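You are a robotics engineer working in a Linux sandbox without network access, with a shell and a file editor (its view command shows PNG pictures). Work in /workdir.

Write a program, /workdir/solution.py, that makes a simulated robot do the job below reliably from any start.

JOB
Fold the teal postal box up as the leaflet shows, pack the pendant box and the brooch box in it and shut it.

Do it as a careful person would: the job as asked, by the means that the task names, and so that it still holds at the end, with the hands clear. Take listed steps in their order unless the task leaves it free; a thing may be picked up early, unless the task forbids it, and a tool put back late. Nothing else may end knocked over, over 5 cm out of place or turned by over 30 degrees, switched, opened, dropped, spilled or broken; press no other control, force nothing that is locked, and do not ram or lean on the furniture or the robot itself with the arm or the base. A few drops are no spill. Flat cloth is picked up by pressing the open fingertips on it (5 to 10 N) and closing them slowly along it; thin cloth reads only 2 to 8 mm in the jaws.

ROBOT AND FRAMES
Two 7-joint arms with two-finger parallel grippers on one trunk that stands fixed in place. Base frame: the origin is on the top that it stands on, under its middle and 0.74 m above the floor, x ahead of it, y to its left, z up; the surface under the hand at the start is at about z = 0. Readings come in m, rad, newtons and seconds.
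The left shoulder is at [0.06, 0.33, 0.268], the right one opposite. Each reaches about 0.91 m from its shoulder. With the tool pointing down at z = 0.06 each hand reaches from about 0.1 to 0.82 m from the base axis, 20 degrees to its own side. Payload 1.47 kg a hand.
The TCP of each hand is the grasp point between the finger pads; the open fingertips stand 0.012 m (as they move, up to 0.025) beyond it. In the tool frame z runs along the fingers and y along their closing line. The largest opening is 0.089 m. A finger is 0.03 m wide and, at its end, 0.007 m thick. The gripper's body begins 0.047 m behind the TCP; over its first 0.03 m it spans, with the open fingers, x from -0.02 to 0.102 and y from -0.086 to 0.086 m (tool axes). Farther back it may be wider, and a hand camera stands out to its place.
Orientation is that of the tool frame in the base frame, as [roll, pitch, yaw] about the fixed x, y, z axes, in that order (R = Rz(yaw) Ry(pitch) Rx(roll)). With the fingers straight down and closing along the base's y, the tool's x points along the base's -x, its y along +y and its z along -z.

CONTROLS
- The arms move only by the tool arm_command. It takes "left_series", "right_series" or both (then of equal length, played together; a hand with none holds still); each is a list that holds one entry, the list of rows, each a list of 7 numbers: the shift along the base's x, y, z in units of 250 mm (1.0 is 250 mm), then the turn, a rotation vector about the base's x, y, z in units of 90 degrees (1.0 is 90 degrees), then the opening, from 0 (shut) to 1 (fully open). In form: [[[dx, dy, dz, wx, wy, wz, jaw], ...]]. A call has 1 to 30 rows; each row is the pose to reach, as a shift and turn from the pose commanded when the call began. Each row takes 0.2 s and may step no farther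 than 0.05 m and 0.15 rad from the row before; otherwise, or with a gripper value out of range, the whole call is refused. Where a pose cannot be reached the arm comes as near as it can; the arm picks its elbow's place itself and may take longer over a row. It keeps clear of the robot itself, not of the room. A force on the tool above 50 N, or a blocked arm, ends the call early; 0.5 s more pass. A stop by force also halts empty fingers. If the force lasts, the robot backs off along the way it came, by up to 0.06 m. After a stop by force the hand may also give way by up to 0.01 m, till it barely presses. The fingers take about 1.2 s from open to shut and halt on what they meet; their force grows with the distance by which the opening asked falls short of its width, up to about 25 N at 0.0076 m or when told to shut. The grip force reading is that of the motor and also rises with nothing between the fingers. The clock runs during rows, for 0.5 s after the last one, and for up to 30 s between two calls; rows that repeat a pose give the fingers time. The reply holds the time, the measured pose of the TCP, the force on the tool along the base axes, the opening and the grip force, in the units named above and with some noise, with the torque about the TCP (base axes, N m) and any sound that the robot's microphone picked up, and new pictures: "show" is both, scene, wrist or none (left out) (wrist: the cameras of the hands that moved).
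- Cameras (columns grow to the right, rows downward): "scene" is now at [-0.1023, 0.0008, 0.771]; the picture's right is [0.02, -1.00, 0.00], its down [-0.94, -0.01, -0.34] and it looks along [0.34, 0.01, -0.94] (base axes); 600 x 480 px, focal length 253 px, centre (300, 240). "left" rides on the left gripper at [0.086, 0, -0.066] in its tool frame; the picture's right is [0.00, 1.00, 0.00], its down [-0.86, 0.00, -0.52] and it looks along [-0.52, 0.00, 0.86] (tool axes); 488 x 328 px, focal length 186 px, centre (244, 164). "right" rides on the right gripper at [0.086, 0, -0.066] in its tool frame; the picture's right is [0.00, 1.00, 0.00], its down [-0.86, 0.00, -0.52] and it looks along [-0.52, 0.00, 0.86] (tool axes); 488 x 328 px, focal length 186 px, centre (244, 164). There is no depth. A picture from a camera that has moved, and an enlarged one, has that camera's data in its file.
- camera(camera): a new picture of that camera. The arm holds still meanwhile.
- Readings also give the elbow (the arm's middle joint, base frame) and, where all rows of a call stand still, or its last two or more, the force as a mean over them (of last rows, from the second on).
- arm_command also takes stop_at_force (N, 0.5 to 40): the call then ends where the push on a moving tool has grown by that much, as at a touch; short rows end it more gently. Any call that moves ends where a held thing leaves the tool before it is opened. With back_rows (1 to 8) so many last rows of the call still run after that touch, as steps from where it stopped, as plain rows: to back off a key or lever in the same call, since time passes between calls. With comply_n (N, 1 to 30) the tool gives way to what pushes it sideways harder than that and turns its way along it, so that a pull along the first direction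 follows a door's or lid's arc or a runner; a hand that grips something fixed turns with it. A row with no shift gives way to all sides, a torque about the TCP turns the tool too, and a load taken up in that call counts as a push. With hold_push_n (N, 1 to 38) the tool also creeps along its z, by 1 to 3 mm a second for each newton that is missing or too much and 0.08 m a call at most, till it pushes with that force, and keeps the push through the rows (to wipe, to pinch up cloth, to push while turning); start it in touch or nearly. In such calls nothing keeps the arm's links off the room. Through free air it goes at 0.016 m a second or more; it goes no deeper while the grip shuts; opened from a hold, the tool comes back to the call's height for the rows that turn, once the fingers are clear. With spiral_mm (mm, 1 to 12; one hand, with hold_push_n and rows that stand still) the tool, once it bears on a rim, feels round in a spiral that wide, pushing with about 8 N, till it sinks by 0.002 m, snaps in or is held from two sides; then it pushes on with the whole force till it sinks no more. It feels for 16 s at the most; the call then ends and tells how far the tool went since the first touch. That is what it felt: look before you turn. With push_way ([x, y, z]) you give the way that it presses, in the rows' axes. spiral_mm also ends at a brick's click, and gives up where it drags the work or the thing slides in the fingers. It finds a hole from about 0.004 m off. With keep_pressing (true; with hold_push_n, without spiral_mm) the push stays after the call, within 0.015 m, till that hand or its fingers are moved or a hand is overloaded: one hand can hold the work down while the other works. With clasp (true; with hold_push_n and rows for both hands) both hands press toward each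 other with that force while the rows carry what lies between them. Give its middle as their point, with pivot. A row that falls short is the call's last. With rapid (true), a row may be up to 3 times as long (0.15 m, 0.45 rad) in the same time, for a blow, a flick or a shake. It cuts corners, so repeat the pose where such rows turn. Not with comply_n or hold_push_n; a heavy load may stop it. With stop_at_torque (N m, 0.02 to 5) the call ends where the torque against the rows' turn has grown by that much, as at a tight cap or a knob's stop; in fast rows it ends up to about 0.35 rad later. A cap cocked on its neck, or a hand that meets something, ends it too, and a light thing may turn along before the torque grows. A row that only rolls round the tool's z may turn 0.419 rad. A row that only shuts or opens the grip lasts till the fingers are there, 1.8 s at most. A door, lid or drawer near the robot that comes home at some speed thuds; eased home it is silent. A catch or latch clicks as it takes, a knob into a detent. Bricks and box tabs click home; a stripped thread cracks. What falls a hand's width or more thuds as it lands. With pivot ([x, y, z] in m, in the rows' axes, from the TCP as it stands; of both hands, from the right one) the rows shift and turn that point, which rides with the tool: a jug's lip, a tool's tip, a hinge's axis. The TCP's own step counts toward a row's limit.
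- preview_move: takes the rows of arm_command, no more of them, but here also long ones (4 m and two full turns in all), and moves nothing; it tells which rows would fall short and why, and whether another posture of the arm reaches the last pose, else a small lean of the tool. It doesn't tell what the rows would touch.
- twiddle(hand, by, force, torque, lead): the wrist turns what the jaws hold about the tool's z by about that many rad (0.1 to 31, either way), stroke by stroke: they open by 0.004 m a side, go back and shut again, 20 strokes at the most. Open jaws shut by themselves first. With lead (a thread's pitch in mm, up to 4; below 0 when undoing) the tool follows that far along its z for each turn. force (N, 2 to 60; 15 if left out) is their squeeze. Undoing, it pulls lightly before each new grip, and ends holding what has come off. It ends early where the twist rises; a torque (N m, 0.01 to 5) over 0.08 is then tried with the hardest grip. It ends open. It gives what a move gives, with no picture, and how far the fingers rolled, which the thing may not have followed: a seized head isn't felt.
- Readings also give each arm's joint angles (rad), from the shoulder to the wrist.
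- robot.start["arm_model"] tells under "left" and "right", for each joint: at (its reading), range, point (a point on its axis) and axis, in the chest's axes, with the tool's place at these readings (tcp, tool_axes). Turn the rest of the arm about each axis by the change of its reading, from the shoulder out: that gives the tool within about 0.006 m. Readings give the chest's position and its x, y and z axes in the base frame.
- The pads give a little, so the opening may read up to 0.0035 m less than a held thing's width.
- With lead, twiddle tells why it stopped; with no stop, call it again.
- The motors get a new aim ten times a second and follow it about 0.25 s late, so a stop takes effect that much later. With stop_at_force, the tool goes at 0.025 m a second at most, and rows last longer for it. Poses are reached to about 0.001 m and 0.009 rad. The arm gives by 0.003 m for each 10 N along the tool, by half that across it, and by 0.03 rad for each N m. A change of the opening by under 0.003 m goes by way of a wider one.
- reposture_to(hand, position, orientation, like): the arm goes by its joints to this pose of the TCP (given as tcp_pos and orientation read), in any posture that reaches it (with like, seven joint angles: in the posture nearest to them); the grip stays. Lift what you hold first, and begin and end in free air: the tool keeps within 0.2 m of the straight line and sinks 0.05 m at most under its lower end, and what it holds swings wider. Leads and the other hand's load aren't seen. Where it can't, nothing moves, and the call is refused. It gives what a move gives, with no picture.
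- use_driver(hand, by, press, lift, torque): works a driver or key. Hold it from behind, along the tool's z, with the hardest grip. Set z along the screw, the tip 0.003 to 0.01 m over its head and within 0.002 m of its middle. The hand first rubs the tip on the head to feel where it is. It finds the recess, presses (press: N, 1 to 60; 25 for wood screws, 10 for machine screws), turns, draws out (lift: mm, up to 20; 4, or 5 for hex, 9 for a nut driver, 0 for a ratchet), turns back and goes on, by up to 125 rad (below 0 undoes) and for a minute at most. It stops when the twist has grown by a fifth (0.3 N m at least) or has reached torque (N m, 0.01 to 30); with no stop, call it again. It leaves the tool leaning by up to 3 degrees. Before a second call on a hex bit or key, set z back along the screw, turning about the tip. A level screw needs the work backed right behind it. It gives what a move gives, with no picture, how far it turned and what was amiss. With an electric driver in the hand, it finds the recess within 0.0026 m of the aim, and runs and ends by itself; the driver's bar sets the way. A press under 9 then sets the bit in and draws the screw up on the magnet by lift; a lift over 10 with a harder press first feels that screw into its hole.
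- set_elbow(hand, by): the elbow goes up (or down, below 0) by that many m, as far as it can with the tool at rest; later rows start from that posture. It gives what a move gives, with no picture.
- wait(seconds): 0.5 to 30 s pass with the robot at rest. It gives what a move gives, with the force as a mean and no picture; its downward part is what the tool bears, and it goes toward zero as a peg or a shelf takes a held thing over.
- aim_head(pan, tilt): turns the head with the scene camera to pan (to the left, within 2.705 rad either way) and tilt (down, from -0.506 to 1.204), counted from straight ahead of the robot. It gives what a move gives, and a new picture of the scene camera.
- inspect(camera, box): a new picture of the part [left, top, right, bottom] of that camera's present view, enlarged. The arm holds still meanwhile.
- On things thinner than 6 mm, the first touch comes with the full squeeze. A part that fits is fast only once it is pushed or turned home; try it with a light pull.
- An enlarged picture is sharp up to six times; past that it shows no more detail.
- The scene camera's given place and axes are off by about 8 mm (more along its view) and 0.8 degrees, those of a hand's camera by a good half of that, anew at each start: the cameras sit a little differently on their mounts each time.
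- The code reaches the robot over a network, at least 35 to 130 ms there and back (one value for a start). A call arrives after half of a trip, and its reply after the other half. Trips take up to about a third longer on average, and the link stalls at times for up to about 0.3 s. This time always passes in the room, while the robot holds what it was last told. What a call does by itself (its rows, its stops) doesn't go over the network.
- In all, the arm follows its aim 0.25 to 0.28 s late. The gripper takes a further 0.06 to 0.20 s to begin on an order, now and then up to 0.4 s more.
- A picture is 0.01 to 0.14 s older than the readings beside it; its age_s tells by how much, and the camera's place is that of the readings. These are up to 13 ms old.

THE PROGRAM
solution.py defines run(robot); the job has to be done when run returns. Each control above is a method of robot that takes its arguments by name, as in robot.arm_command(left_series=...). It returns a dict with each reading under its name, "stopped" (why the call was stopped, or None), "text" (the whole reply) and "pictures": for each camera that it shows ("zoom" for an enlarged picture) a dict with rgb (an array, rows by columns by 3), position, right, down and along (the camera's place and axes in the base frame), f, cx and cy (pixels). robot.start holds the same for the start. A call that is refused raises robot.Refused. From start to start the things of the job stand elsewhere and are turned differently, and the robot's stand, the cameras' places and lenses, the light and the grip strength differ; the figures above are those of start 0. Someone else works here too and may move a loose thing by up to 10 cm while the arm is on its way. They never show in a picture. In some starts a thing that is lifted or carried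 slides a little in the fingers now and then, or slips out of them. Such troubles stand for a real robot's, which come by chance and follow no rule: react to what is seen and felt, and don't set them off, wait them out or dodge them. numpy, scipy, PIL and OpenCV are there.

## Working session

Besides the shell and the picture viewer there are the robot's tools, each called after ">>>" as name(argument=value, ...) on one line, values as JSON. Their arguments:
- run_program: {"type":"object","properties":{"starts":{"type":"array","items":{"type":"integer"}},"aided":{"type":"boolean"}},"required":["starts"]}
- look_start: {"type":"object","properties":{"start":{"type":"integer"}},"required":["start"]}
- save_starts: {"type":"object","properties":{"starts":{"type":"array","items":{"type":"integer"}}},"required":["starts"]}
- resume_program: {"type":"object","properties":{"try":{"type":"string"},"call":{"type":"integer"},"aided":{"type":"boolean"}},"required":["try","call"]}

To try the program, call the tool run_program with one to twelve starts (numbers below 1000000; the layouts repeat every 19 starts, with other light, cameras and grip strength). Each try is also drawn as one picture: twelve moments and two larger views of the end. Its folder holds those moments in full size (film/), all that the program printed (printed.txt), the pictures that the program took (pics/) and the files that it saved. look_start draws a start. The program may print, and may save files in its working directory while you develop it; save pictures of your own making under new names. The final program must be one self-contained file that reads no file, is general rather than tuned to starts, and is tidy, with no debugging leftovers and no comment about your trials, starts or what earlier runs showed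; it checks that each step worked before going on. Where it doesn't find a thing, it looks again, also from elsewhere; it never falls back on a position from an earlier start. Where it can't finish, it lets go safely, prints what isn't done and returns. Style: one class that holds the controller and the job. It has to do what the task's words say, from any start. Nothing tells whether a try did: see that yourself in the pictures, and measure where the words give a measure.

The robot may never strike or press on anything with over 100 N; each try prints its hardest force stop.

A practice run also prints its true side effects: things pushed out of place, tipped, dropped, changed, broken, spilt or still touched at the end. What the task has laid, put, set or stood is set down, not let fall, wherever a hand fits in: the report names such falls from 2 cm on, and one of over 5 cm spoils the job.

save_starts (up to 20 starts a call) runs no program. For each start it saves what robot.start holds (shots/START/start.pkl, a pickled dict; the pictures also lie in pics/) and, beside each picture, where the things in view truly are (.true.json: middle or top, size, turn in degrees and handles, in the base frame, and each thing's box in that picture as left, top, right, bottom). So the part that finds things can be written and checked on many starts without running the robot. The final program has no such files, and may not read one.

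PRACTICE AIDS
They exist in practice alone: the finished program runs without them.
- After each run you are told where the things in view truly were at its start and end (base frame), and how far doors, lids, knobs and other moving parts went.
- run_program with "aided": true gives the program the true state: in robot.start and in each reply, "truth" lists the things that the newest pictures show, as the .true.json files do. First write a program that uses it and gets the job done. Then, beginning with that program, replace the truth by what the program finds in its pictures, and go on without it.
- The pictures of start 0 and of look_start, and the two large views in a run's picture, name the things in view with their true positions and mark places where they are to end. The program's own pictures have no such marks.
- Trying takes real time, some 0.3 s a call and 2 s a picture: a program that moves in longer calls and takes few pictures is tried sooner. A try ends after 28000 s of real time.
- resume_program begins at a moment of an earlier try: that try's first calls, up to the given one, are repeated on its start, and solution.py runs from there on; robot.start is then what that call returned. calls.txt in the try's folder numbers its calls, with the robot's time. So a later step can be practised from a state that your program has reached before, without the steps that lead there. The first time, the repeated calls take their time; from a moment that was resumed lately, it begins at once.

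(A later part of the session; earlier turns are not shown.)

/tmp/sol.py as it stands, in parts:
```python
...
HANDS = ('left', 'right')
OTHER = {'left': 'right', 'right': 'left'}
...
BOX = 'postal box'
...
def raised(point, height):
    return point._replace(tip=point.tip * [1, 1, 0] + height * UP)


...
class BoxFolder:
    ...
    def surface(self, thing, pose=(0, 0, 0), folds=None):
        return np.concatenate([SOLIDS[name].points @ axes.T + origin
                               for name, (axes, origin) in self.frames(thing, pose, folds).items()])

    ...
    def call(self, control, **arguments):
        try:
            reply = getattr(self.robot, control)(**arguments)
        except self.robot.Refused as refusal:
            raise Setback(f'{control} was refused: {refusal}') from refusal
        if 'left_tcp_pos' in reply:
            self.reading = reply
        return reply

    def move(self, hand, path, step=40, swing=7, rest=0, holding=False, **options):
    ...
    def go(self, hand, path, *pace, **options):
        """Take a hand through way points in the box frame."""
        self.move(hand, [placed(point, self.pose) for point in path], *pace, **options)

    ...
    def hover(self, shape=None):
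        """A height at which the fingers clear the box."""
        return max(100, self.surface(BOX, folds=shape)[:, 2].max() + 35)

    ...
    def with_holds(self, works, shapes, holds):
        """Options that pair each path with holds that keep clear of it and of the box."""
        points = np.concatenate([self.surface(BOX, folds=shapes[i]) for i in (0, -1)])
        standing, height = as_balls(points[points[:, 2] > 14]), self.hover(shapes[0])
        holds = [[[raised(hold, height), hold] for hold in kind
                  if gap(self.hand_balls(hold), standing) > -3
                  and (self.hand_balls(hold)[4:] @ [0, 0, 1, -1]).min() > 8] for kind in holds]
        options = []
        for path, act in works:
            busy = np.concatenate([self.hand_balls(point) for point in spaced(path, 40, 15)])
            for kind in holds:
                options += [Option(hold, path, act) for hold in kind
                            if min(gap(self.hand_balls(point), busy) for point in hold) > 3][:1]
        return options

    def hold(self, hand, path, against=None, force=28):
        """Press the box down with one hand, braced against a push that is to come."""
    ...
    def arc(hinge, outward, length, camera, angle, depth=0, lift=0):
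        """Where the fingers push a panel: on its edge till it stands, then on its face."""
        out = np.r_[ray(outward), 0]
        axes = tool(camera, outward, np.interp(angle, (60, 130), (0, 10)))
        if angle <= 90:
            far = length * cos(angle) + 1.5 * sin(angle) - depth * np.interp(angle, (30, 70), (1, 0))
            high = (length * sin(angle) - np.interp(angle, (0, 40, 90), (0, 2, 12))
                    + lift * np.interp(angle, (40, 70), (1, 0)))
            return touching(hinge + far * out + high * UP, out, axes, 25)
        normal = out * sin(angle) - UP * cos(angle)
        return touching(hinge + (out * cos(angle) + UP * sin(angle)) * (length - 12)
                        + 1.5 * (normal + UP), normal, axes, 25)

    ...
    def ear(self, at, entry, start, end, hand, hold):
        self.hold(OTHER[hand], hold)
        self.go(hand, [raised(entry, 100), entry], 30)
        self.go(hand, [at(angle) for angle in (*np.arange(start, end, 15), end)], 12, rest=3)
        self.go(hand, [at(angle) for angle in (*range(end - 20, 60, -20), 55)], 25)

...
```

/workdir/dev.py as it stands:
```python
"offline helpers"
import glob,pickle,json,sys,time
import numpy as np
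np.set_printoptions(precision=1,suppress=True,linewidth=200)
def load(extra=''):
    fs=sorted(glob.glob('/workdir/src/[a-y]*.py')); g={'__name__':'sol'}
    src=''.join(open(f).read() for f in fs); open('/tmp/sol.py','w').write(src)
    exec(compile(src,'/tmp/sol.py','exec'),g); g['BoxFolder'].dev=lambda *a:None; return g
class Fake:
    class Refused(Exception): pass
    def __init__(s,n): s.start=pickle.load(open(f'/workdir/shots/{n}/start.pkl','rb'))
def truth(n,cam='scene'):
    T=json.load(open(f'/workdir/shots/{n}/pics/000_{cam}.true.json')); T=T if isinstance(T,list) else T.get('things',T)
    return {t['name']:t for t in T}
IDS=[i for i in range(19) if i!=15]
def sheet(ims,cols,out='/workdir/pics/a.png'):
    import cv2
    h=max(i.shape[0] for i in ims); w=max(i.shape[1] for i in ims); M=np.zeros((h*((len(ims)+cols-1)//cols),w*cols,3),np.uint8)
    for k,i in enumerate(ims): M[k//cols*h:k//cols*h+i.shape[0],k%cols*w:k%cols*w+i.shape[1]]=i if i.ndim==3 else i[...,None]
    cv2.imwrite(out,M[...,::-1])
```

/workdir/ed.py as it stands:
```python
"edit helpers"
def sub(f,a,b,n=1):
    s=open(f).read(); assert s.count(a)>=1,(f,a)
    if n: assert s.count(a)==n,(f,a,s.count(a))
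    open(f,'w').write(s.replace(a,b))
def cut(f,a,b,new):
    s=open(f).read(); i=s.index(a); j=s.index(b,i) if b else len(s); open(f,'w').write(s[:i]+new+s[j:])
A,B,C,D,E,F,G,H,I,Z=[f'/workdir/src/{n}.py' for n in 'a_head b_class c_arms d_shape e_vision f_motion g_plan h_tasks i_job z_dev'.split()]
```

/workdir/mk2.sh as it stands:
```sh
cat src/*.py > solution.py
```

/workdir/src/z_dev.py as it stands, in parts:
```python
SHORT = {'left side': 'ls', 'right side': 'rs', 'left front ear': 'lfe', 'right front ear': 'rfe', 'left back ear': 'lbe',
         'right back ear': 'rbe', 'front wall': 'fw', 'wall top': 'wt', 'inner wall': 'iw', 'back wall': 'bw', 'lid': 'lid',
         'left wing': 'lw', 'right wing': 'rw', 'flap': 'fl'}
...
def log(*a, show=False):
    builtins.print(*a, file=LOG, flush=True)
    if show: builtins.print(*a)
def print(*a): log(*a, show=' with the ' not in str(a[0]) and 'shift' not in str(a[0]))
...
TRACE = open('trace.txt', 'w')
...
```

```bash
cd /workdir; cat runs/056*/log.txt | cut -c1-150 | grep -v "no place"; sed -n '/^14[6-9] /p;/^15[0-9] /p' runs/056*/trace.txt; tail -22 runs/056*/trace.txt; cat /tmp/d1.txt /tmp/d2.txt | uniq -c
```

```text
   [1] postal  q0.76 198,-42,102 err 0.7 -10.7 0.6
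   [1] pendant q0.99 255,-262,25 err 15.5 -0.8 -1.6
   [1] brooch  q0.99 320,293,21 err 18.5 12.7 -1.0
   [34] calibra q0.88 188,-45,101 err -0.3 0.0 0.0
   [36] pendant q0.99 241,-262,25 err 0.9 -1.1 -1.5
   [42] pendant q0.78 240,-260,27 err -0.5 0.5 0.3
   [46] pendant q0.83 240,-260,28 err -0.3 0.6 0.7
   [59] pendant q0.99 250,501,-0 err -0.2 0.6 -0.3
   [60] brooch  q0.98 303,287,22 err 2.6 1.4 -1.5
   [66] brooch  q0.93 300,284,23 err 0.5 -2.3 -0.4
   [70] brooch  q0.89 300,284,22 err 0.1 -2.3 -0.5
   [82] brooch  q0.89 300,400,45 err 1.1 -1.1 -0.3
fold the left side with the right hand
   [89] postal  q0.83 188,-45,101 err -0.1 -0.3 -0.0
   STOP 110 stopped in row 3 (left hand): the held thing left the tool; the comman [-0.6, -0.1, -1.0] [0.0, -0.5, 0.5]
   [115] postal  q0.85 187,-44,101 err 0.2 -0.4 0.2 ls=84(82)
fold the right side with the left hand
   [120] postal  q0.68 187,-44,101 err -0.1 0.1 0.2
   STOP 141 stopped in row 3 (right hand): the held thing left the tool; the comma [0.5, 0.7, 0.3] [-0.6, 0.6, 0.4]
   [146] postal  q0.74 185,-45,101 err -1.1 0.0 0.0 rs=84(82)
fold the left front ear with the right hand
   [151] postal  q0.77 185,-44,101 err 0.2 0.2 0.2
   STOP 159 stopped in row 5 (left hand): the force on the tool passed its limit a [-2.5, 5.6, 14.5] [0.0, 0.4, -0.5]
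   [167] postal  q0.71 185,-49,101 err -0.4 -0.1 0.4 lfe=74
  setback: the right hand was stopped: stopped in row 5 (left hand): the force on the tool passed its limit at 55 N (the readings are from after the s
fold the right front ear with the left hand
   [172] postal  q0.81 185,-49,101 err -0.9 -0.3 0.2
   STOP 184 stopped in row 3 (right hand): the held thing left the tool; the comma [-0.7, -0.4, 0.0] [-0.5, 0.5, -0.6]
   [189] postal  q0.79 186,-48,101 err -0.6 -0.2 0.1 rfe=74(72)
   [190] brooch  q0.99 302,404,45 err 3.1 2.6 0.3
   [191] pendant q0.96 255,504,0 err 5.0 4.5 0.3
   shift from [186. -48. 101.] to [ 286. -173.   11.]
   [196] postal  q0.78 186,-48,101 err -0.3 0.6 0.2
   [206] postal  q0.76 286,-175,11 err -0.2 -0.5 0.1
fold the left back ear with the left hand
   [216] postal  q0.78 286,-175,11 err 0.1 -0.5 0.1
   STOP 228 stopped in row 3 (right hand): the held thing left the tool; the comma [0.2, -0.5, 0.5] [1.0, 0.4, 0.6]
   [233] postal  q0.77 287,-175,11 err -0.1 -0.9 0.1 lbe=91
fold the right back ear with the right hand
   [238] postal  q0.72 286,-175,11 err -0.9 -0.4 -0.1
   STOP 250 stopped in row 3 (left hand): the held thing left the tool; the comman [-0.8, -1.1, 1.1] [-0.7, 0.2, 0.5]
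   [255] postal  q0.72 287,-175,11 err -0.4 -0.3 0.0 rbe=88
curl the front wall with the right hand
   [262] postal  q0.72 288,-175,11 err 0.2 -0.7 0.0 ls=78
   STOP 282 stopped in row 3 (left hand): the held thing left the tool; the comman [1.6, -1.9, 2.1] [0.7, -0.3, 0.3]
   [287] postal  q0.72 287,-175,11 err -0.1 -0.6 0.0 fw=28(26) wt=42
lock the front wall with the right hand
   [293] postal  q0.70 288,-175,11 err 0.4 -0.9 0.2
   [301] postal  q0.66 288,-176,11 err 0.0 -0.9 0.3
   STOP 303 stopped in row 26 (right hand): the held thing left the tool; the comm [-3.4, 6.5, 28.0] [1.9, -2.6, -0.9]
   STOP 307 stopped in row 3 (left hand): the held thing left the tool; the comman [-0.1, -0.9, 1.4] [-0.8, -0.8, 0.9]
   ! 314 heard: click, click
   [321] postal  q0.84 288,-176,11 err 0.1 -0.5 -0.6 fw=91 wt=86(83) iw=95 ls=89 lfe=90 rs=91(89) rfe=90
fold the back wall with the right hand
   [328] postal  q0.83 288,-175,11 err 0.0 0.6 -0.6
   STOP 345 stopped in row 11 (right hand): the held thing left the tool; the comm [-1.4, 5.8, 29.6] [-0.7, -0.3, -0.2]
   STOP 351 stopped in row 3 (left hand): the held thing left the tool; the comman [0.0, -0.4, 0.9] [-0.2, -0.7, -0.2]
   [356] postal  q0.82 290,-177,11 err -0.3 0.8 -0.5 bw=32
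   [357] brooch  q0.97 302,404,46 err 3.5 3.1 1.1
   [358] pendant q0.96 255,505,1 err 5.2 4.6 0.8
   [359] brooch  q0.97 302,404,46 err 3.5 3.2 1.2
   [360] pendant q0.96 255,505,1 err 5.3 4.6 1.1
   [361] brooch  q0.97 303,404,46 err 3.6 3.2 1.0
   [362] pendant q0.96 255,505,1 err 5.1 4.5 0.8
   [363] brooch  q0.97 302,404,46 err 3.5 3.2 1.0
   [364] pendant q0.96 255,505,1 err 5.1 4.6 1.4
   [365] brooch  q0.97 302,404,46 err 3.4 3.1 1.1
   [366] pendant q0.94 255,505,1 err 5.2 4.7 1.4
   [367] brooch  q0.97 302,404,46 err 3.5 2.9 1.0
   [368] pendant q0.96 255,505,1 err 5.2 4.6 0.8
   [369] brooch  q0.97 302,404,46 err 3.4 3.2 1.2
   [370] pendant q0.96 255,505,1 err 5.3 4.7 0.8
   [371] brooch  q0.97 302,404,46 err 3.3 3.0 1.3
   [372] pendant q0.96 255,504,1 err 5.2 4.5 1.4
   [373] brooch  q0.97 302,404,47 err 3.5 3.1 1.6
   [374] pendant q0.96 255,505,1 err 5.2 4.5 0.8
   [375] brooch  q0.97 302,404,47 err 3.4 3.0 1.6
   [376] pendant q0.96 255,505,1 err 5.1 4.7 1.0
   [377] brooch  q0.97 303,404,47 err 3.7 3.2 1.6
   [378] pendant q0.96 255,505,1 err 5.2 4.6 0.6
   [379] brooch  q0.97 302,404,46 err 3.5 3.2 1.4
   [380] pendant q0.96 255,505,1 err 5.3 4.7 0.8
   [381] brooch  q0.97 302,404,46 err 3.4 3.1 1.1
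   [382] pendant q0.96 255,505,1 err 5.2 4.7 0.9
   [383] brooch  q0.97 302,404,46 err 3.5 3.1 1.1
   [384] pendant q0.96 255,505,1 err 5.1 4.5 1.0
   [385] brooch  q0.97 302,404,46 err 3.4 3.0 1.1
   [386] pendant q0.96 255,505,1 err 5.4 4.6 0.7
Not done: could not fold the left wing and fold the right wing and fold the flap.
152 l [40.1  0.3 99.3] w44 [-0.1  0.6  0.2] [0.2 0.3 0. ]
153 l [40.9  0.6 14.2] w44 [-0.3 -0.5  0.2] [-0.5  0.2  0.4]
154 l [38.1 -0.3  5.4] w46 [11.6  1.  27.3] [ 0.8  0.8 -0.1]
155 l [38.  -0.2  5.6] w45 [ 8.4  0.9 25.7] [-0.1 -0.8  0. ]
157 r [-126.7  -98.8   13. ] w8 [ 8.1  0.8 25.2] [ 1.  -0.9 -0.4]
158 r [-50.5 -43.7  12.4] w8 [17.5  3.8 47.2] [-0.2  0.4  0.9]
159 r [-69.4 -98.6  12.1] w8 [ 6.   1.4 14.5] [ 0.4 -0.1 -0.5]
317 l [ 0.9 22.3 60. ] w58 [ 0.1 -0.4  0.1] [-0.1  0.  -0.8]
318 l [  1.8  21.9 100.3] w58 [ 0.1  0.6 -0.4] [-0.   0.8  0.3]
329 l [ -0.3  83.3 100.2] w20 [0.2 0.4 0.3] [ 0.1  0.4 -0.1]
330 l [ 1.3 82.9 20.3] w20 [ 0.9 -0.2  0.5] [0.  0.2 0.5]
331 l [ 0.4 82.9 12.1] w20 [-0.3  1.8  7.9] [-0.5  0.3 -0.8]
332 l [ 0.5 82.3 11.7] w21 [-1.1 10.1 28.2] [ 0.2 -0.1 -0.2]
334 l [ 0.7 82.3 11.7] w21 [-1.4 10.7 33.7] [-0.6 -0.5 -0.1]
336 r [ -1.  -87.6   7.7] w24 [-2.  10.1 34.4] [0.3 0.3 0.2]
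337 r [ -0.1 -87.7   0.3] w24 [-2.3  9.7 33.7] [0.1 0.1 1. ]
338 r [ -0.3 -82.2   0.8] w24 [-2.7 10.2 33.8] [  0.8 -23.1   3.5]
339 r [ -0.3 -82.2   0.4] w24 [-2.   9.2 33.2] [ -0.4 -19.2   6.8]
340 r [ -0.2 -82.5   0.4] w24 [-2.2 10.2 34.7] [-0.5 -5.3  3.5]
341 r [ -0.2 -82.5   0.4] w24 [-2.   9.4 34. ] [-0.7 -9.1  4.2]
342 r [  0.4  32.5 127.1] w26 [-1.2  9.2 33.8] [-7.9 -3.8 23. ]
343 r [  0.4  33.  127.2] w26 [-1.4  8.6 33.8] [-8.2 -3.2 23. ]
345 r [ -2.2 -67.3  54. ] w25 [-0.2  6.  29.6] [-0.7 -0.2 -0.2]
347 r [  0.1 -86.2  48.2] w25 [-0.6  8.1 32.5] [-0.  -0.7 -0.2]
348 r [ -0.1 -86.4  47.4] w30 [-0.2  7.3 32.3] [-0.   0.3  0.6]
349 r [  0.1 -87.1 153.4] w30 [-0.5  6.8 31.7] [ 0.7  0.1 -0.5]
350 l [ 0.6 81.2 11. ] w29 [-0.1  4.8 29.9] [ 0.2 -0.2  0.4]
351 l [-0.1 85.3 26.2] w26 [-0.1 -0.4  0.9] [-0.3 -0.6 -0.2]
353 l [  1.   82.8 152.1] w27 [0.4 0.9 0.3] [ 0.3  1.2 -1.1]
      1 ===== 18 [198.3 -43.  101.7]
      1     pendant box [ 240. -261. -153.] -> [ 350.  500. -180.]
      1     brooch box [301. 280.  22.] -> [300. 400.   0.]
      1    shift from [198. -43. 102.] to [298.  82. 172.]
      1    shift from [298.  82. 172.] to [298.  57. 172.]
      1       !! move right [ True] -1.1985741 [1.6]
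      1       !! move right [ True] -2.6437874 [1.8]
      1    DONE 275 46s
      1 ===== 3 [237.5 264.2 210.6]
      1     pendant box [470. 318. 102.] -> [700. 400.  90.]
      1     brooch box [77. 84. 82.] -> [550. 200. 180.]
      1    shift from [238. 264. 211.] to [388. 239.  81.]
      1    shift from [388. 239.  81.] to [313. 289. 171.]
      1    shift from [313. 289. 171.] to [313. 214. 181.]
      1       !! move right [ True] -1.197525 [1.]
      1       !! move right [ True] -2.5229874 [1.3]
      1    DONE 282 59s
      1 ===== 0 [152.8 -29.8 282.3]
      1     pendant box [ 247.  327. -158.] -> [ 550. -400. -225.]
      1     brooch box [ 206. -262.  -75.] -> [450. 450. -90.]
      1    shift from [153. -30. 282.] to [278.  45. 362.]
      1    shift from [278.  45. 362.] to [303. -55. 362.]
      1    shift from [303. -55. 362.] to [ 278. -230.  392.]
      1       !! move left [ True] -1.1807537 [1.1]
      1       !! move left [ True] -2.577015 [1.3]
      1    DONE 289 51s
      1 ===== 1 [224.5  26.8  85.3]
      1    FAILED the arms find no way past each other 6s
      1 ===== 2 [137.4 -10.2 272.7]
      1     pendant box [139. 240. -75.] -> [ 500.  400. -135.]
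      1     brooch box [ 175. -277.   39.] -> [ 250. -500.   45.]
      1    shift from [137. -10. 273.] to [137. -10. 283.]
      1    shift from [137. -10. 281.] to [ 237. -135.  341.]
      1    shift from [ 237. -135.  341.] to [ 287. -235.  371.]
      1    shift from [ 287. -235.  371.] to [ 262. -235.  381.]
      1       !! move left [ True] -1.157444 [1.1]
      1       !! move left [ True] -2.5125637 [1.4]
      1    DONE 307 73s
      1 ===== 4 [194.1 -12.4  80.9]
      1     pendant box [ 200. -292.  168.] -> [250. 500. 180.]
      1     brooch box [102. 219.  59.] -> [250. 350.  45.]
      1    shift from [194. -12.  81.] to [ 244. -162.   21.]
      1    shift from [ 244. -162.   21.] to [194.  38.  61.]
      1    shift from [194.  38.  61.] to [ 144. -137.  -29.]
      1    shift from [ 144. -137.  -29.] to [ 269. -162.   11.]
      1       !! move left [ True] -1.1980495 [1.4]
      1       !! move left [ True] -2.590849 [1.6]
      1    DONE 313 78s
      1 ===== 5 [143.6  94.9 -79.2]
      1     pendant box [260. 307. -58.] -> [ 600. -350.    0.]
      1     brooch box [  54. -207.   90.] -> [ 250. -350.  135.]
      1    shift from [144.  95. -79.] to [144.  70. -69.]
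      1    shift from [144.  74. -71.] to [294. -26.   9.]
      1    shift from [294. -26.   9.] to [ 344. -176.   39.]
      1       !! move left [ True] -1.1949043 [1.2]
      1       !! move left [ True] -2.5760937 [1.3]
      1    DONE 310 66s
      1 ===== 6 [250.2 316.  214.4]
      1     pendant box [481. 516.  93.] -> [700. 450.  90.]
      1     brooch box [203.   4. 125.] -> [750. 300. 135.]
      1    shift from [250. 316. 214.] to [425. 316. 104.]
      1    shift from [425. 316. 104.] to [300. 366. 194.]
      1    shift from [300. 366. 194.] to [300. 416. 184.]
      1    shift from [300. 416. 184.] to [425. 316. 304.]
      1       !! move left [ True] -1.2022438 [0.4]
      1       !! move left [ True] -2.5853138 [0.9]
      1    DONE 284 57s
      1 ===== 7 [181.7 -35.5 108.8]
      1     pendant box [ 167. -241.  100.] -> [300. 450.  90.]
      1     brooch box [ 251.  182. -153.] -> [ 300. -500. -225.]
      1    shift from [182. -36. 109.] to [282.  89. 179.]
      1    shift from [282.  89. 179.] to [257.  64. 169.]
      1       !! move right [ True] -1.1988354 [1.6]
      1       !! move right [ True] -2.6129951 [1.8]
      1    DONE 273 61s
      1 ===== 8 [152.1  21.9  91.8]
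      1     pendant box [ 259. -191.    3.] -> [300. 500.  90.]
      1     brooch box [220. 236.  -8.] -> [250. 350.   0.]
     12   setback: there is no place where the next step can be done
      1    FAILED could not fold the left side and fold the right side 76s
      1 ===== 9 [ 97.1 167.1 245.7]
      1     pendant box [ 216.  430. -101.] -> [400. 550. -90.]
      1     brooch box [  92. -136.  133.] -> [ 250. -350.  135.]
      1    shift from [ 97. 167. 246.] to [147.  92. 236.]
      1    shift from [144.  97. 236.] to [294. -28. 186.]
      1    shift from [294. -28. 186.] to [244.  47. 176.]
      1    shift from [244.  47. 176.] to [294.  72. 176.]
      1       !! move right [ True] -1.1985741 [1.3]
      1       !! move right [ True] -2.579628 [1.1]
      1    DONE 323 102s
      1 ===== 10 [187.4 -20.5  77.1]
      1     pendant box [ 135. -214. -114.] -> [ 300.  500. -135.]
      1     brooch box [196. 263.  97.] -> [250. 350.  90.]
      1    shift from [187. -21.  77.] to [ 262. -196.    7.]
      1    shift from [ 262. -196.    7.] to [262.  54. 177.]
      1    shift from [262.  54. 177.] to [137. 154. 207.]
      1    shift from [137. 154. 207.] to [262. 154. 167.]
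      1       !! move right [ True] -1.1985741 [0.9]
      1       !! move right [ True] -2.6071491 [0.9]
      1    DONE 314 72s
      1 ===== 11 [270.5 164.2 -13.7]
      1     pendant box [ 187. -265.  161.] -> [ 300. -300.  180.]
      1     brooch box [ 12. 202. 109.] -> [100. 150. 135.]
      1    shift from [270. 164. -14.] to [220. 164. -14.]
      1    shift from [228. 164. -14.] to [278.  89.   6.]
      1    shift from [278.  89.   6.] to [278. 114.   6.]
      1    shift from [278. 114.   6.] to [253. 114. 166.]
      1       !! move right [False] 53.58614132308759 [0.5]
      1    shift from [253. 114. 166.] to [253. 114. 186.]
      1    shift from [253. 114. 186.] to [253. 139. 166.]
      1       !! move right [ True] -1.1990986 [1.]
      1       !! move right [ True] -2.606533 [1.]
      1    DONE 349 99s
      1 ===== 12 [188.  -33.7  79. ]
      1       !! move left [False] 53.688995 [0.9]
      1       !! move left [False] 58.37784 [0.6]
      1     pendant box [ 259. -233. -169.] -> [ 300. -350. -180.]
      1     brooch box [243. 183.  29.] -> [300. 450.  45.]
      1    shift from [188. -34.  79.] to [288.  -9.   9.]
      1    shift from [288.  -9.   9.] to [ 288. -109.   19.]
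      1       !! move left [False] 75.39498901367188 [0.6]
      1    shift from [ 288. -109.   19.] to [263.  -9.   9.]
      1       !! move left [ True] -1.1977882 [1.7]
      1       !! move left [ True] -2.68264 [1.5]
      1    DONE 291 50s
      1 ===== 13 [172.9  -9.5 117.4]
      1     pendant box [ 266. -277.   63.] -> [300. 500.  45.]
      1    FAILED the left arm cannot make way 3s
      1 ===== 14 [244.  266.9 207.3]
      1     pendant box [492. 265.  66.] -> [750. 250.  45.]
      1     brooch box [118.  -9. -78.] -> [ 700.  400. -135.]
      1    shift from [244. 267. 207.] to [394. 292. 177.]
      1    shift from [394. 292. 177.] to [344. 317. 177.]
      1    shift from [344. 317. 177.] to [319. 217. 167.]
      1       !! move right [ True] -1.165823 [1.]
      1       !! move right [ True] -2.47336 [1.3]
      1    DONE 286 72s
      1 ===== 16 [179.8  -9.2 273.9]
      1     pendant box [159. 235. 171.] -> [ 450. -450.  135.]
      1     brooch box [ 346. -213.  143.] -> [ 300. -500.  135.]
      1    shift from [180.  -9. 274.] to [305.  41. 364.]
      1       !! move left [ True] -3.0787204531474117 [0.3]
      1    shift from [305.  41. 364.] to [ 330. -134.  404.]
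      1    shift from [ 330. -134.  404.] to [ 280. -209.  414.]
      1       !! move left [ True] -1.1943798 [0.7]
      1       !! move left [ True] -2.5920773 [0.5]
      1    DONE 277 68s
      1 ===== 17 [240.6  84.2  86.7]
      1    FAILED the right arm cannot make way 0s
```

```bash
cd /workdir; sed -n '150,160p;340,345p' runs/056*/calls.txt | tr '\n' ';'; ls runs/056*/film; grep -c camera runs/056*/calls.txt; python - <<'EOF'
import glob
L=open(glob.glob('/workdir/runs/056*/calls.txt')[0]).read().split('\n')
P=sorted(glob.glob('/workdir/runs/056*/pics/*.png'))[3:]
C=[l for l in L if 'camera' in l or 'aim_head' in l]
for c,p in zip(C,P):
    if 147<int(c.split()[0])<170: print(c,p)
EOF
```

```text
150 238.2 s camera;151 238.4 s camera;152 240.1 s arm_command;153 242.1 s arm_command;154 243.6 s arm_command;155 245.2 s arm_command;156 246.6 s wait;157 248.0 s arm_command;158 252.0 s arm_command;159 254.1 s arm_command;160 255.2 s wait;340 520.6 s arm_command;341 522.0 s arm_command;342 528.6 s arm_command;343 529.5 s arm_command;344 538.0 s wait;345 540.7 s arm_command;00_0s.png
01_76s.png
02_188s.png
03_367s.png
04_462s.png
05_560s.png
06_578s.png
07_589s.png
08_600s.png
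09_617s.png
10_628s.png
11_646s.png
112
149 238.0 s camera /workdir/runs/056_start18/pics/175_scene.png
150 238.2 s camera /workdir/runs/056_start18/pics/176_left.png
151 238.4 s camera /workdir/runs/056_start18/pics/177_right.png
165 262.5 s camera /workdir/runs/056_start18/pics/192_scene.png
166 262.8 s camera /workdir/runs/056_start18/pics/193_left.png
167 262.9 s camera /workdir/runs/056_start18/pics/194_right.png
```

```bash
cd /workdir; python -c "
from dev import *; import cv2
ims=[cv2.imread(f'runs/056_start18/pics/{n}.png')[...,::-1] for n in ['175_scene','176_left']]
sheet(ims,2)"
```

```text
(no output)
```

View /workdir/pics/a.png

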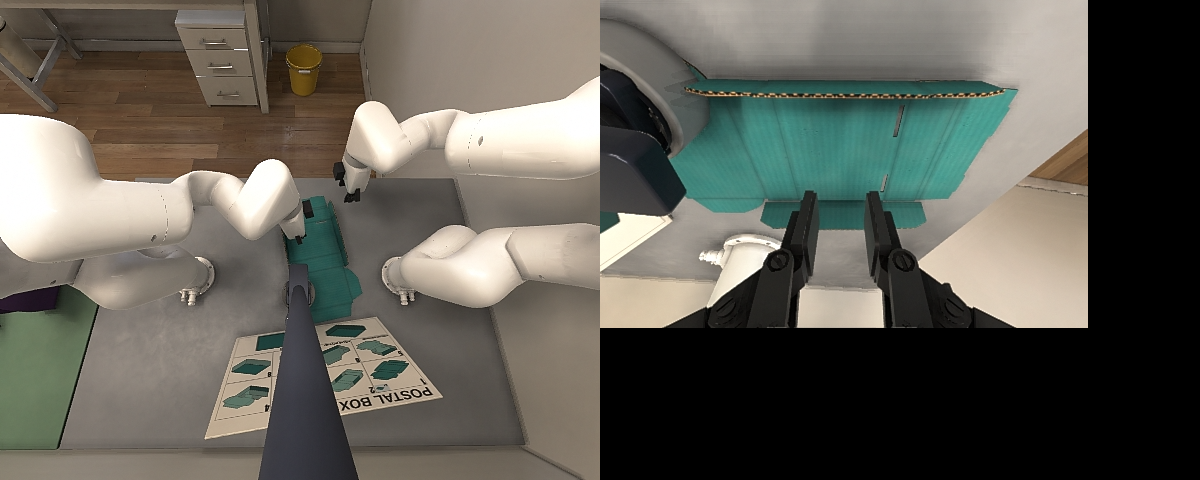

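```bash
cd /workdir; sed -n '/^9[0-5] /p;/^12[1-6] /p;/^17[3-9] /p;/^18[0-4] /p;/^21[7-9] /p;/^22[0-8] /p;/^239 /p;/^24[0-9] /p;/^26[3-8] /p' runs/056*/trace.txt
```

```text
90 l [  4.8 -30.   99.8] w44 [ 0.1  1.1 -0.2] [-0.4 -0.1 -0.3]
91 l [  5.2 -30.   13.6] w44 [-0.2 -0.1 -0.6] [-0.5  0.7 -0.8]
92 l [  5.1 -29.7   6. ] w45 [ 2.2  0.8 11.6] [-0.7 -0.4  0. ]
93 l [  4.7 -29.8   5.4] w46 [10.   1.7 28.5] [-0.3  0.5  1. ]
95 l [  4.6 -29.2   5.4] w46 [ 8.1  1.5 33.2] [0.4 0.1 0.2]
121 r [ -5.  -29.7 100. ] w44 [ 0.3 -0.1 -0.1] [0.7 0.3 0. ]
122 r [ -5.6 -30.4  14.3] w44 [ 0.7  0.3 -0.7] [-0.4  0.1  0. ]
123 r [ -4.8 -30.2   5.6] w46 [-0.   0.4  0. ] [-4.8  3.7 18.7]
124 r [ -4.7 -30.3   5.5] w46 [-0.   0.3 -0.3] [-4.3  6.9 25.6]
126 r [ -4.5 -28.8   5.4] w47 [-0.1  0.  -0.5] [-11.2   0.9  35.8]
173 r [-40.1   0.2 100. ] w44 [-0.2  0.2 -0.9] [-0.1  0.2  0.3]
174 r [-40.7  -0.3  13.6] w44 [ 0.2  0.1 -0.4] [-0.8 -0.6 -0.2]
175 r [-40.4  -1.3   5.4] w46 [ 0.4  0.3 -0.6] [-3.8  4.8 23.1]
176 r [-40.3  -1.6   5.3] w46 [0.1 0.1 0.2] [-4.6  7.4 26.8]
178 l [126.9 -98.   12. ] w8 [-0.1 -0.3  0.7] [-4.7  6.  28.1]
179 l [ 48.7 -44.4  12.5] w8 [-0.4 -1.1  0.5] [-4.6  5.4 27.6]
180 l [ 68.  -99.5  12. ] w8 [ 0.3 -0.2  0.5] [-4.8  6.1 27.2]
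181 l [ 68.1 -99.4  12.1] w25 [ 0.9  0.1 -0.4] [-3.6  5.1 26.2]
182 l [ 68.8 -99.8 100.8] w25 [ 0.5 -0.1  0.3] [-5.1  5.8 26.6]
183 r [-39.7  -1.8   4.7] w54 [1. 0. 0.] [-1.4  4.1 19.7]
184 r [-39.   -0.1  26.8] w51 [-0.3  0.8  0. ] [ 0.6  0.4 -0.6]
217 r [ 21.1   0.1 100.3] w42 [-0.1  0.5  0.1] [ 1.   0.8 -0.8]
218 r [20.9 -1.6 16.4] w42 [0.1 0.3 0. ] [1.  0.2 1.2]
219 r [22.1 -0.3  8.6] w43 [ 0.9  0.  -0.4] [-3.4 -1.6 13.5]
220 r [22.3 -0.   8.3] w43 [ 0.5 -0.8  0.8] [-8.  -1.6 28.3]
222 l [-125.9   98.8   12.9] w9 [-1.   0.7  0.5] [-7.5 -2.4 28.3]
223 l [-63.6  27.6  12.1] w9 [-0.3 -0.4 -0.2] [-7.  -1.8 28.1]
224 l [-68.6  98.4  12. ] w9 [ 0.1 -0.5  1.2] [-6.9 -1.6 27.7]
225 l [-68.8  98.1  11.7] w25 [-0.3 -0.3  0.6] [-7.3 -1.3 28.8]
226 l [-69.6  99.2 101. ] w25 [0.4 0.4 0. ] [-6.3 -1.1 27.9]
227 r [22.9 -0.2  7.7] w50 [ 0.2  0.5 -0.7] [-6.8 -0.9 22.7]
228 r [23.9 -0.5 31.2] w48 [ 0.1 -0.5  0.5] [1.1 0.2 0.6]
239 l [-50.4 150.7  99.4] w25 [ 0.1 -0.2  0.7] [ 0.6 -0.   0.4]
240 l [-49.3 150.6  10.6] w25 [-0.2 -0.4  0.4] [ 0.7 -0.7  0. ]
241 l [-49.8 149.5   3. ] w25 [-0.7  2.5 11.6] [-0.4  0.3 -0.3]
242 l [-50.  148.8   2.5] w27 [-3.  10.3 28.9] [ 0.2 -0.2 -0.1]
244 r [127.7  99.3  12.4] w8 [-3.6  8.7 28.9] [-0.8 -0.1 -0.2]
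245 r [63.3 28.  11.6] w8 [-3.2 10.2 29. ] [ 0.   0.  -0.3]
246 r [70.3 98.9 11.6] w8 [-3.1  9.3 27.3] [ 0.1 -0.   0.4]
247 r [69.5 98.7 11.5] w25 [-3.1  8.6 28.7] [ 1.2 -1.1 -0.3]
248 r [68.8 97.3 99.7] w25 [-2.3  8.6 27.5] [0.2 1.5 0.1]
249 l [-49.7 146.9   2. ] w33 [-4.   6.2 25.7] [-0.  -0.2  0.3]
263 l [ -0.3  24.1 100.7] w44 [ 0.7  0.4 -0.1] [-0.2  0.7  0.6]
264 l [-0.7 24.8 16.3] w44 [-0.  -0.7  0.8] [ 0.1 -0.2  0. ]
265 l [-0.1 23.3  9. ] w45 [-1.4  2.8  9.7] [-0.3  0.2 -0.3]
266 l [ 0.3 22.4  8.5] w45 [-2.7  8.3 27.9] [0.8 0.  0.3]
268 l [-0.2 22.   8.6] w46 [-1.1  8.7 34.2] [ 0.3 -0.1 -0.8]
```

```bash
cd /workdir; python - <<'EOF'
from ed import *
sub(H,'''        return max(100, self.surface(BOX, folds=shape)[:, 2].max() + 35)''','''        return max(100, *(self.surface(BOX, folds={**(shape or {}), 'reared': reared})[:, 2].max()
                          + 30 for reared in (0, 1)))''')
sub(H,"for i in (0, -1)])","for i in (1, -1)])")
sub(H,"        self.hold(OTHER[hand], hold)\n        self.go(hand, [raised(entry, 100), entry], 30)","        self.hold(OTHER[hand], hold, force=18)\n        self.go(hand, [raised(entry, 100), entry], 30)")
sub(H,"np.interp(angle, (0, 40, 90), (0, 2, 12))","np.interp(angle, (0, 40, 90), (0, 2, 12 if length < 60 else 5))")
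sub(Z,"    return reply\nTRACE","""    if control == 'wait' and arguments['seconds'] >= 1 and 'truth' in self.robot.start and PEEK:
        T = {t['name'].replace('teal postal box', '').strip().replace('lid ', ''): t for c in ('scene', *HANDS) for t in self.robot.camera(camera=c).get('truth') or []}
        self.count += 3
        log('      peek', ' '.join(f"{SHORT[k]}={t['now']:.0f}" for k, t in T.items() if k in SHORT and abs(t['now'] - self.folds[k]) > 8))
    return reply
PEEK = True
TRACE""")
EOF
sh mk2.sh; export OMP_NUM_THREADS=1 OPENBLAS_NUM_THREADS=1; cat > /tmp/x.py <<'EOF'
import sys; sys.path.insert(0,'/workdir')
from dev import *
W=pickle.load(open('/workdir/worlds.pkl','rb'))
for n in IDS: print(n,W[n]['table'],W[n]['edge_heights'],W[n]['leaflet'],*W[n]['poses'].values())
EOF
python /tmp/x.py; python -c "
from dev import *; import cv2
sheet([cv2.imread(f'shots/{n}/pics/000_scene.png')[...,::-1] for n in (1,8,13,17)],2)"
```

```text
0 [312. -48.  90.] [ 3000. -1000.   250.  3000.] [452.2  29.9 -96. ] [152.8 -29.8 282.3] [ 247.  327. -158.] [ 206. -262.  -75.]
1 [ 24. 104.  90.] [  250.  3000.  3000. -1000.] [-95.6  35.3  94.2] [224.5  26.8  85.3] [  46. -183.  -55.] [260. 249.  34.]
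2 [312. -80.  90.] [ 3000. -1000.   250.  3000.] [445.2 -66.9 -76.7] [137.4 -10.2 272.7] [139. 240. -75.] [ 175. -277.   39.]
3 [328.1  90.5  45. ] [ 3000. -1000.  3000.  3000.] [443.4  26.2 211.4] [237.5 264.2 210.6] [470. 318. 102.] [77. 84. 82.]
4 [-16.7  39.7  91. ] [  250.  3000.  3000. -1000.] [-133.6  -16.6   86.8] [194.1 -12.4  80.9] [ 200. -292.  168.] [102. 219.  59.]
5 [328.  64.  90.] [ 3000. -1000.   250.  3000.] [444.3 115.1 -83.8] [143.6  94.9 -79.2] [260. 307. -58.] [  54. -207.   90.]
6 [311.1 152.7  45. ] [ 3000. -1000.  3000.  3000.] [ 428.5  101.5 -144.3] [250.2 316.  214.4] [481. 516.  93.] [203.   4. 125.]
7 [ 0.  0. 90.] [  250.  3000.  3000. -1000.] [-129.9  -76.2   91.3] [181.7 -35.5 108.8] [ 167. -241.  100.] [ 251.  182. -153.]
8 [-1. 56. 91.] [  250.  3000.  3000. -1000.] [-133.    16.3   75.2] [152.1  21.9  91.8] [ 259. -191.    3.] [220. 236.  -8.]
9 [264.  88.  90.] [ 3000. -1000.   250.  3000.] [403.7 130.8 -82.4] [ 97.1 167.1 245.7] [ 216.  430. -101.] [  92. -136.  133.]
10 [-16.8  47.7  91. ] [  250.  3000.  3000. -1000.] [-145.4   31.6   94.6] [187.4 -20.5  77.1] [ 135. -214. -114.] [196. 263.  97.]
11 [-9.  55.9 91. ] [  250.  3000.  3000. -1000.] [-150.1   53.9   98.6] [270.5 164.2 -13.7] [ 187. -265.  161.] [ 12. 202. 109.]
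12 [16. -0. 90.] [  250.  3000.  3000. -1000.] [-108.7  -58.9   89.3] [188.  -33.7  79. ] [ 259. -233. -169.] [243. 183.  29.]
13 [ 0. 16. 90.] [  250.  3000.  3000. -1000.] [-100.8  -57.8   93.6] [172.9  -9.5 117.4] [ 266. -277.   63.] [  85.  215. -108.]
14 [345.1  84.9  45. ] [ 3000. -1000.   250.  3000.] [ 464.8   31.9 -138.3] [244.  266.9 207.3] [492. 265.  66.] [118.  -9. -78.]
16 [336. -88.  90.] [ 3000. -1000.   250.  3000.] [475.7   9.9 261.8] [179.8  -9.2 273.9] [159. 235. 171.] [ 346. -213.  143.]
17 [ 30.2 104.5  91. ] [  250.  3000.  3000. -1000.] [-106.8   67.4   92.1] [240.6  84.2  86.7] [  43. -206.  168.] [200. 361.  67.]
18 [48. 16. 90.] [  250.  3000.  3000. -1000.] [-88.3 -25.3  98. ] [198.3 -43.  101.7] [ 240. -261. -153.] [301. 280.  22.]
```

View /workdir/pics/a.png

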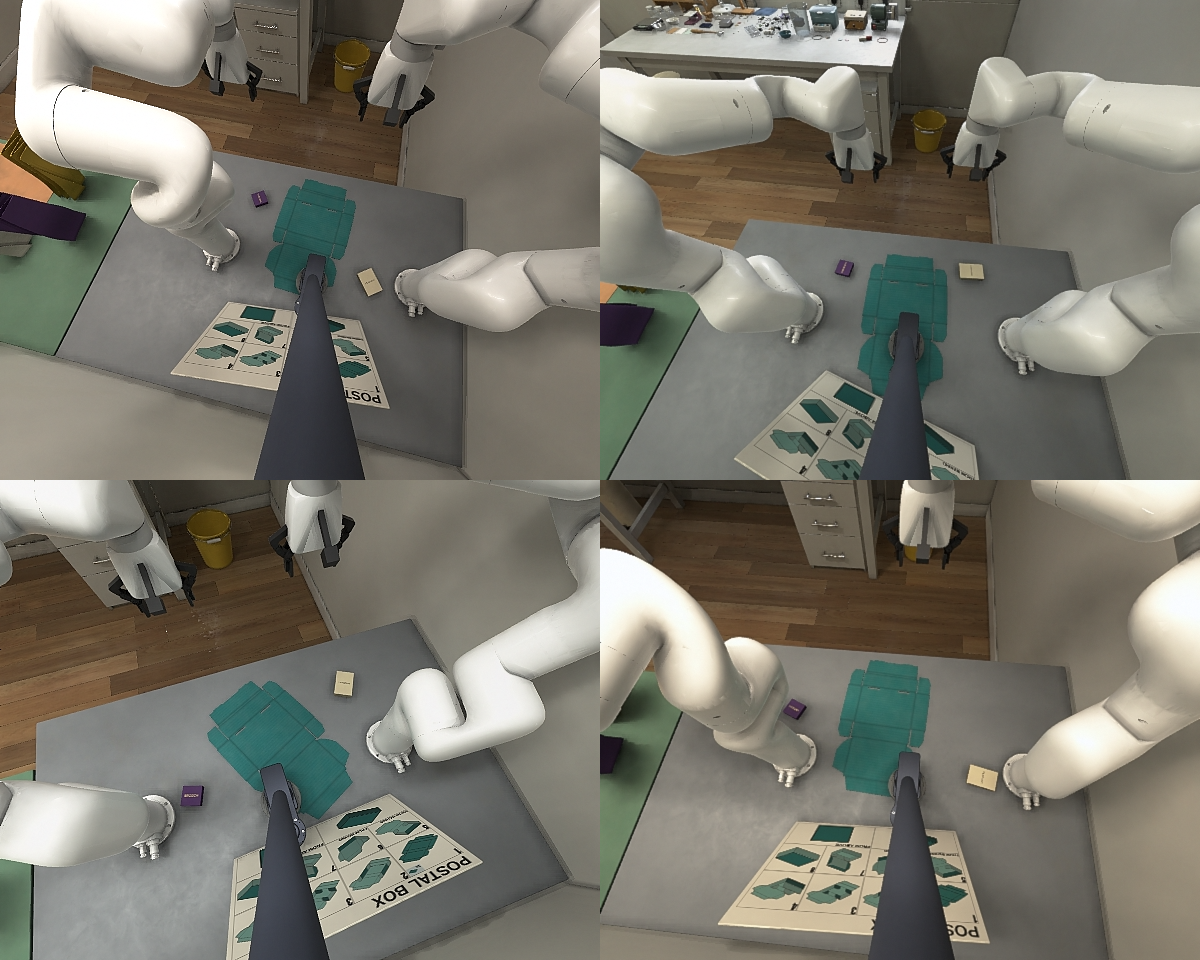

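>>> run_program(starts=[18], aided=true)

```text
start 18: the program ran to its end; ended at 739 s after 521 calls; force stops 1, the hardest at 50 N; side effects: none; picture: runs/057_start18/film.png
truly, at the start (base frame, m): teal postal box middle [0.188, -0.045, 0.002], turned 101.0 degrees; pendant box middle [0.24, -0.261, 0.009], turned -153.0 degrees; teal postal box inside top [0.186, -0.045, 0.003], turned 101.0 degrees; brooch box middle [0.301, 0.28, 0.009], turned 22.0 degrees; teal postal box left front ear middle [0.297, -0.135, 0.002], turned to -0.0 degrees (shut 90.0, open 0.0); teal postal box inner wall middle [0.324, -0.018, 0.002], turned to -0.0 degrees (shut 90.0, open 0.0); teal postal box right front ear middle [0.255, 0.079, 0.002], turned to -0.0 degrees (shut 90.0, open 0.0); teal postal box wall top middle [0.299, -0.023, 0.002], turned to -0.0 degrees (shut 90.0, open 0.0); teal postal box front wall middle [0.273, -0.028, 0.002], turned to -0.0 degrees (shut 90.0, open 0.0); teal postal box left side middle [0.209, -0.152, 0.002], turned to 0.0 degrees (shut 90.0, open 0.0); teal postal box right side middle [0.167, 0.062, 0.002], turned to 0.0 degrees (shut 90.0, open 0.0); teal postal box left back ear middle [0.125, -0.169, 0.002], turned to 0.0 degrees (shut 90.0, open 0.0); teal postal box back wall middle [0.103, -0.062, 0.002], turned to -0.0 degrees (shut 90.0, open 0.0); teal postal box right back ear middle [0.082, 0.045, 0.002], turned to 0.0 degrees (shut 90.0, open 0.0)
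truly, at the end (base frame, m): teal postal box middle [0.289, -0.148, 0.002], turned 13.0 degrees; pendant box middle [0.251, 0.499, 0.009], turned 180.0 degrees; teal postal box inside top [0.289, -0.147, 0.003], turned 13.0 degrees; brooch box middle [0.301, 0.401, 0.009], turned 0.0 degrees; teal postal box inner wall middle [0.316, -0.263, 0.039], turned to 1.3 degrees (shut 90.0, open 0.0); teal postal box right front ear middle [0.365, -0.2, 0.027], turned to 75.4 degrees (shut 90.0, open 0.0); teal postal box wall top middle [0.314, -0.255, 0.015], turned to 55.4 degrees (shut 90.0, open 0.0); teal postal box left front ear middle [0.245, -0.229, 0.027], turned to 73.8 degrees (shut 90.0, open 0.0); teal postal box front wall middle [0.309, -0.232, 0.007], turned to 13.2 degrees (shut 90.0, open 0.0); teal postal box right side middle [0.376, -0.128, 0.024], turned to 82.6 degrees (shut 90.0, open 0.0); teal postal box left side middle [0.202, -0.169, 0.024], turned to 82.7 degrees (shut 90.0, open 0.0); teal postal box right back ear middle [0.338, -0.074, 0.027], turned to 87.8 degrees (shut 90.0, open 0.0); teal postal box left back ear middle [0.213, -0.103, 0.027], turned to 88.9 degrees (shut 90.0, open 0.0); teal postal box lid flap middle [0.233, 0.09, 0.002], turned to -0.0 degrees (shut 90.0, open 0.0); teal postal box back wall middle [0.27, -0.064, 0.002], turned to 0.0 degrees (shut 90.0, open 0.0); teal postal box right lid wing middle [0.346, 0.041, 0.002], turned to 0.1 degrees (shut 90.0, open 0.0)
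truly, parts that move: teal postal box left front ear turns from 90 (shut) to 0 (open) degrees: -0 at the start, -10.1 to 141.3 on the way, 73.8 at the end; teal postal box inner wall turns from 90 (shut) to 0 (open) degrees: -0 at the start, -0 to 13.5 on the way, 1.3 at the end; teal postal box right front ear turns from 90 (shut) to 0 (open) degrees: -0 at the start, -9.7 to 140.6 on the way, 75.4 at the end; teal postal box wall top turns from 90 (shut) to 0 (open) degrees: -0 at the start, -0 to 107.3 on the way, 55.4 at the end; teal postal box front wall turns from 90 (shut) to 0 (open) degrees: -0 at the start, -0 to 38.5 on the way, 13.2 at the end; teal postal box left side turns from 90 (shut) to 0 (open) degrees: 0 at the start, 0 to 139.3 on the way, 82.7 at the end; teal postal box right side turns from 90 (shut) to 0 (open) degrees: 0 at the start, 0 to 139.1 on the way, 82.6 at the end; teal postal box left back ear turns from 90 (shut) to 0 (open) degrees: 0 at the start, -10 to 169.1 on the way, 88.9 at the end
   STOP 178 stopped (left hand): the force on the tool passed its limit at 50 N (t [-2.4, 6.0, 16.1] [0.2, 0.6, -0.6]
  setback: the right hand was stopped: stopped in row 1 (left hand): the held thing left the tool; the commanded pose is now the measured one
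  setback: the edge of the front slipped off the fingers
  setback: the edge of the front slipped off the fingers
  setback: the edge of the front slipped off the fingers
  setback: the edge of the front slipped off the fingers
  setback: the edge of the front slipped off the fingers
  setback: the edge of the front slipped off the fingers
  setback: the edge of the front slipped off the fingers
Not done: could not curl the front wall.
```

```bash
cd /workdir; sed -n '/left front ear/,$p' runs/057*/log.txt | cut -c1-130 | head -62; sed -n '/^17[0-9] /p' runs/057*/trace.txt
```

```text
fold the left front ear with the right hand
   [159] postal  q0.73 185,-45,101 err -0.2 -0.1 0.2
   STOP 165 stopped in row 4 (left hand): the held thing left the tool; the comman [-3.5, 8.1, 27.9] [-0.9, -0.3, 0.5]
   STOP 167 stopped in row 1 (left hand): the held thing left the tool; the comman [-3.7, 9.5, 31.1] [0.2, 0.0, 0.0]
   STOP 169 stopped in row 1 (left hand): the held thing left the tool; the comman [-1.4, 3.6, 17.1] [-0.2, -0.1, 0.4]
   STOP 171 stopped in row 1 (left hand): the held thing left the tool; the comman [-1.8, 9.6, 30.1] [0.1, -0.2, 0.3]
   STOP 173 stopped in row 1 (left hand): the held thing left the tool; the comman [-3.3, 12.9, 34.2] [0.3, 0.3, 0.7]
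   STOP 175 stopped in row 2 (left hand): the held thing left the tool; the comman [-4.5, 9.9, 30.3] [-0.6, -0.3, -1.5]
   STOP 177 stopped in row 1 (left hand): the held thing left the tool; the comman [-1.8, 3.7, 14.7] [0.4, 0.2, 0.1]
   STOP 178 stopped (left hand): the force on the tool passed its limit at 50 N (t [-2.4, 6.0, 16.1] [0.2, 0.6, -0.6]
   [185] postal  q0.73 191,-53,103 err -0.5 -0.1 -0.2
  setback: the right hand was stopped: stopped in row 1 (left hand): the held thing left the tool; the commanded pose is now the m
fold the left front ear with the right hand
   [193] postal  q0.78 190,-52,103 err 0.9 0.2 -0.1
   STOP 205 stopped in row 3 (left hand): the held thing left the tool; the comman [0.2, 0.1, 0.2] [-0.2, 0.1, -1.2]
   [210] postal  q0.75 190,-53,103 err 0.8 0.4 -0.2 lfe=73
fold the right front ear with the left hand
   [215] postal  q0.77 191,-53,103 err 0.1 -0.4 -0.2
   STOP 227 stopped in row 3 (right hand): the held thing left the tool; the comma [0.2, 0.7, -0.7] [0.4, 0.1, 0.9]
   [232] postal  q0.79 191,-52,103 err -0.1 -0.3 -0.1 rfe=77(76)
   [233] pendant q0.96 256,503,0 err 4.5 4.4 0.1
   [234] brooch  q0.96 304,403,-0 err 2.9 2.3 -0.3
   shift from [191. -52. 103.] to [ 291. -152.   13.]
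   [239] postal  q0.83 191,-52,103 err -0.1 0.4 -0.1
   [249] postal  q0.70 292,-154,13 err -0.2 -0.1 -0.4
fold the left back ear with the left hand
   [256] postal  q0.75 292,-154,13 err -0.1 -0.5 -0.3
   STOP 268 stopped in row 3 (right hand): the held thing left the tool; the comma [0.7, -0.1, -0.4] [0.5, -0.6, 0.7]
   [273] postal  q0.77 293,-154,13 err -0.3 -0.5 -0.4 ls=77 lbe=90
fold the right back ear with the left hand
   [283] postal  q0.75 293,-154,13 err -0.1 -0.6 -0.4
   [298] postal  q0.73 293,-153,12 err -0.4 -0.8 -0.5 rbe=88
curl the front wall with the right hand
   [306] postal  q0.73 294,-153,13 err 0.4 -0.9 -0.4
   STOP 327 stopped in row 3 (left hand): the held thing left the tool; the comman [0.3, -1.1, 0.6] [0.9, -0.3, 0.3]
   [332] postal  q0.74 292,-152,13 err -0.4 -0.4 -0.5 fw=15 wt=53
curl the front wall with the right hand
   [337] postal  q0.75 293,-152,13 err -0.2 -0.1 -0.5
   STOP 350 stopped in row 3 (left hand): the held thing left the tool; the comman [0.4, -1.2, 1.5] [0.2, -0.9, 0.1]
   [355] postal  q0.69 293,-152,12 err -0.4 -0.1 -0.5
  setback: the edge of the front slipped off the fingers
curl the front wall with the right hand
   [360] postal  q0.77 293,-153,12 err -0.6 -0.7 -0.5
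   STOP 373 stopped in row 3 (left hand): the held thing left the tool; the comman [0.5, -0.9, 0.5] [-1.0, -0.1, 0.9]
   [378] postal  q0.70 292,-152,12 err -0.7 0.2 -0.6
  setback: the edge of the front slipped off the fingers
curl the front wall with the right hand
   [383] postal  q0.76 293,-153,13 err -0.4 -0.4 -0.5
   STOP 396 stopped in row 3 (left hand): the held thing left the tool; the comman [0.2, -1.3, 1.1] [-0.4, 1.0, 0.2]
   [401] postal  q0.71 292,-152,12 err -0.5 -0.2 -0.5
  setback: the edge of the front slipped off the fingers
curl the front wall with the right hand
   [406] postal  q0.76 292,-152,13 err -0.2 -0.4 -0.5
   STOP 419 stopped in row 3 (left hand): the held thing left the tool; the comman [0.0, -0.5, 2.5] [-0.7, 0.4, 0.5]
   [424] postal  q0.74 292,-151,13 err -0.7 -0.2 -0.5
  setback: the edge of the front slipped off the fingers
curl the front wall with the right hand
   [429] postal  q0.78 292,-151,13 err -0.4 -0.3 -0.4
   STOP 442 stopped in row 3 (left hand): the held thing left the tool; the comman [-1.1, -0.2, 0.4] [0.4, -0.5, -1.1]
   [447] postal  q0.72 290,-150,13 err -0.4 -0.3 -0.4
  setback: the edge of the front slipped off the fingers
curl the front wall with the right hand
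171 r [-127.1  -99.6   12.5] w8 [ 9.8 -0.1 30.1] [-0.2 -0.1  0.3]
173 r [-127.2  -99.5   12.4] w25 [13.3  0.7 34.2] [ 0.2 -0.4  0.7]
175 r [-127.2  -99.6   12.4] w25 [10.6  2.5 30.3] [-0.2  0.6 -1.5]
177 r [-127.2  -99.5   12.4] w25 [ 4.   1.  14.7] [ 0.1 -0.4  0.1]
179 r [-127.2  -99.6   12.4] w25 [ 6.4  0.4 15.7] [0.5 0.3 0.9]
```

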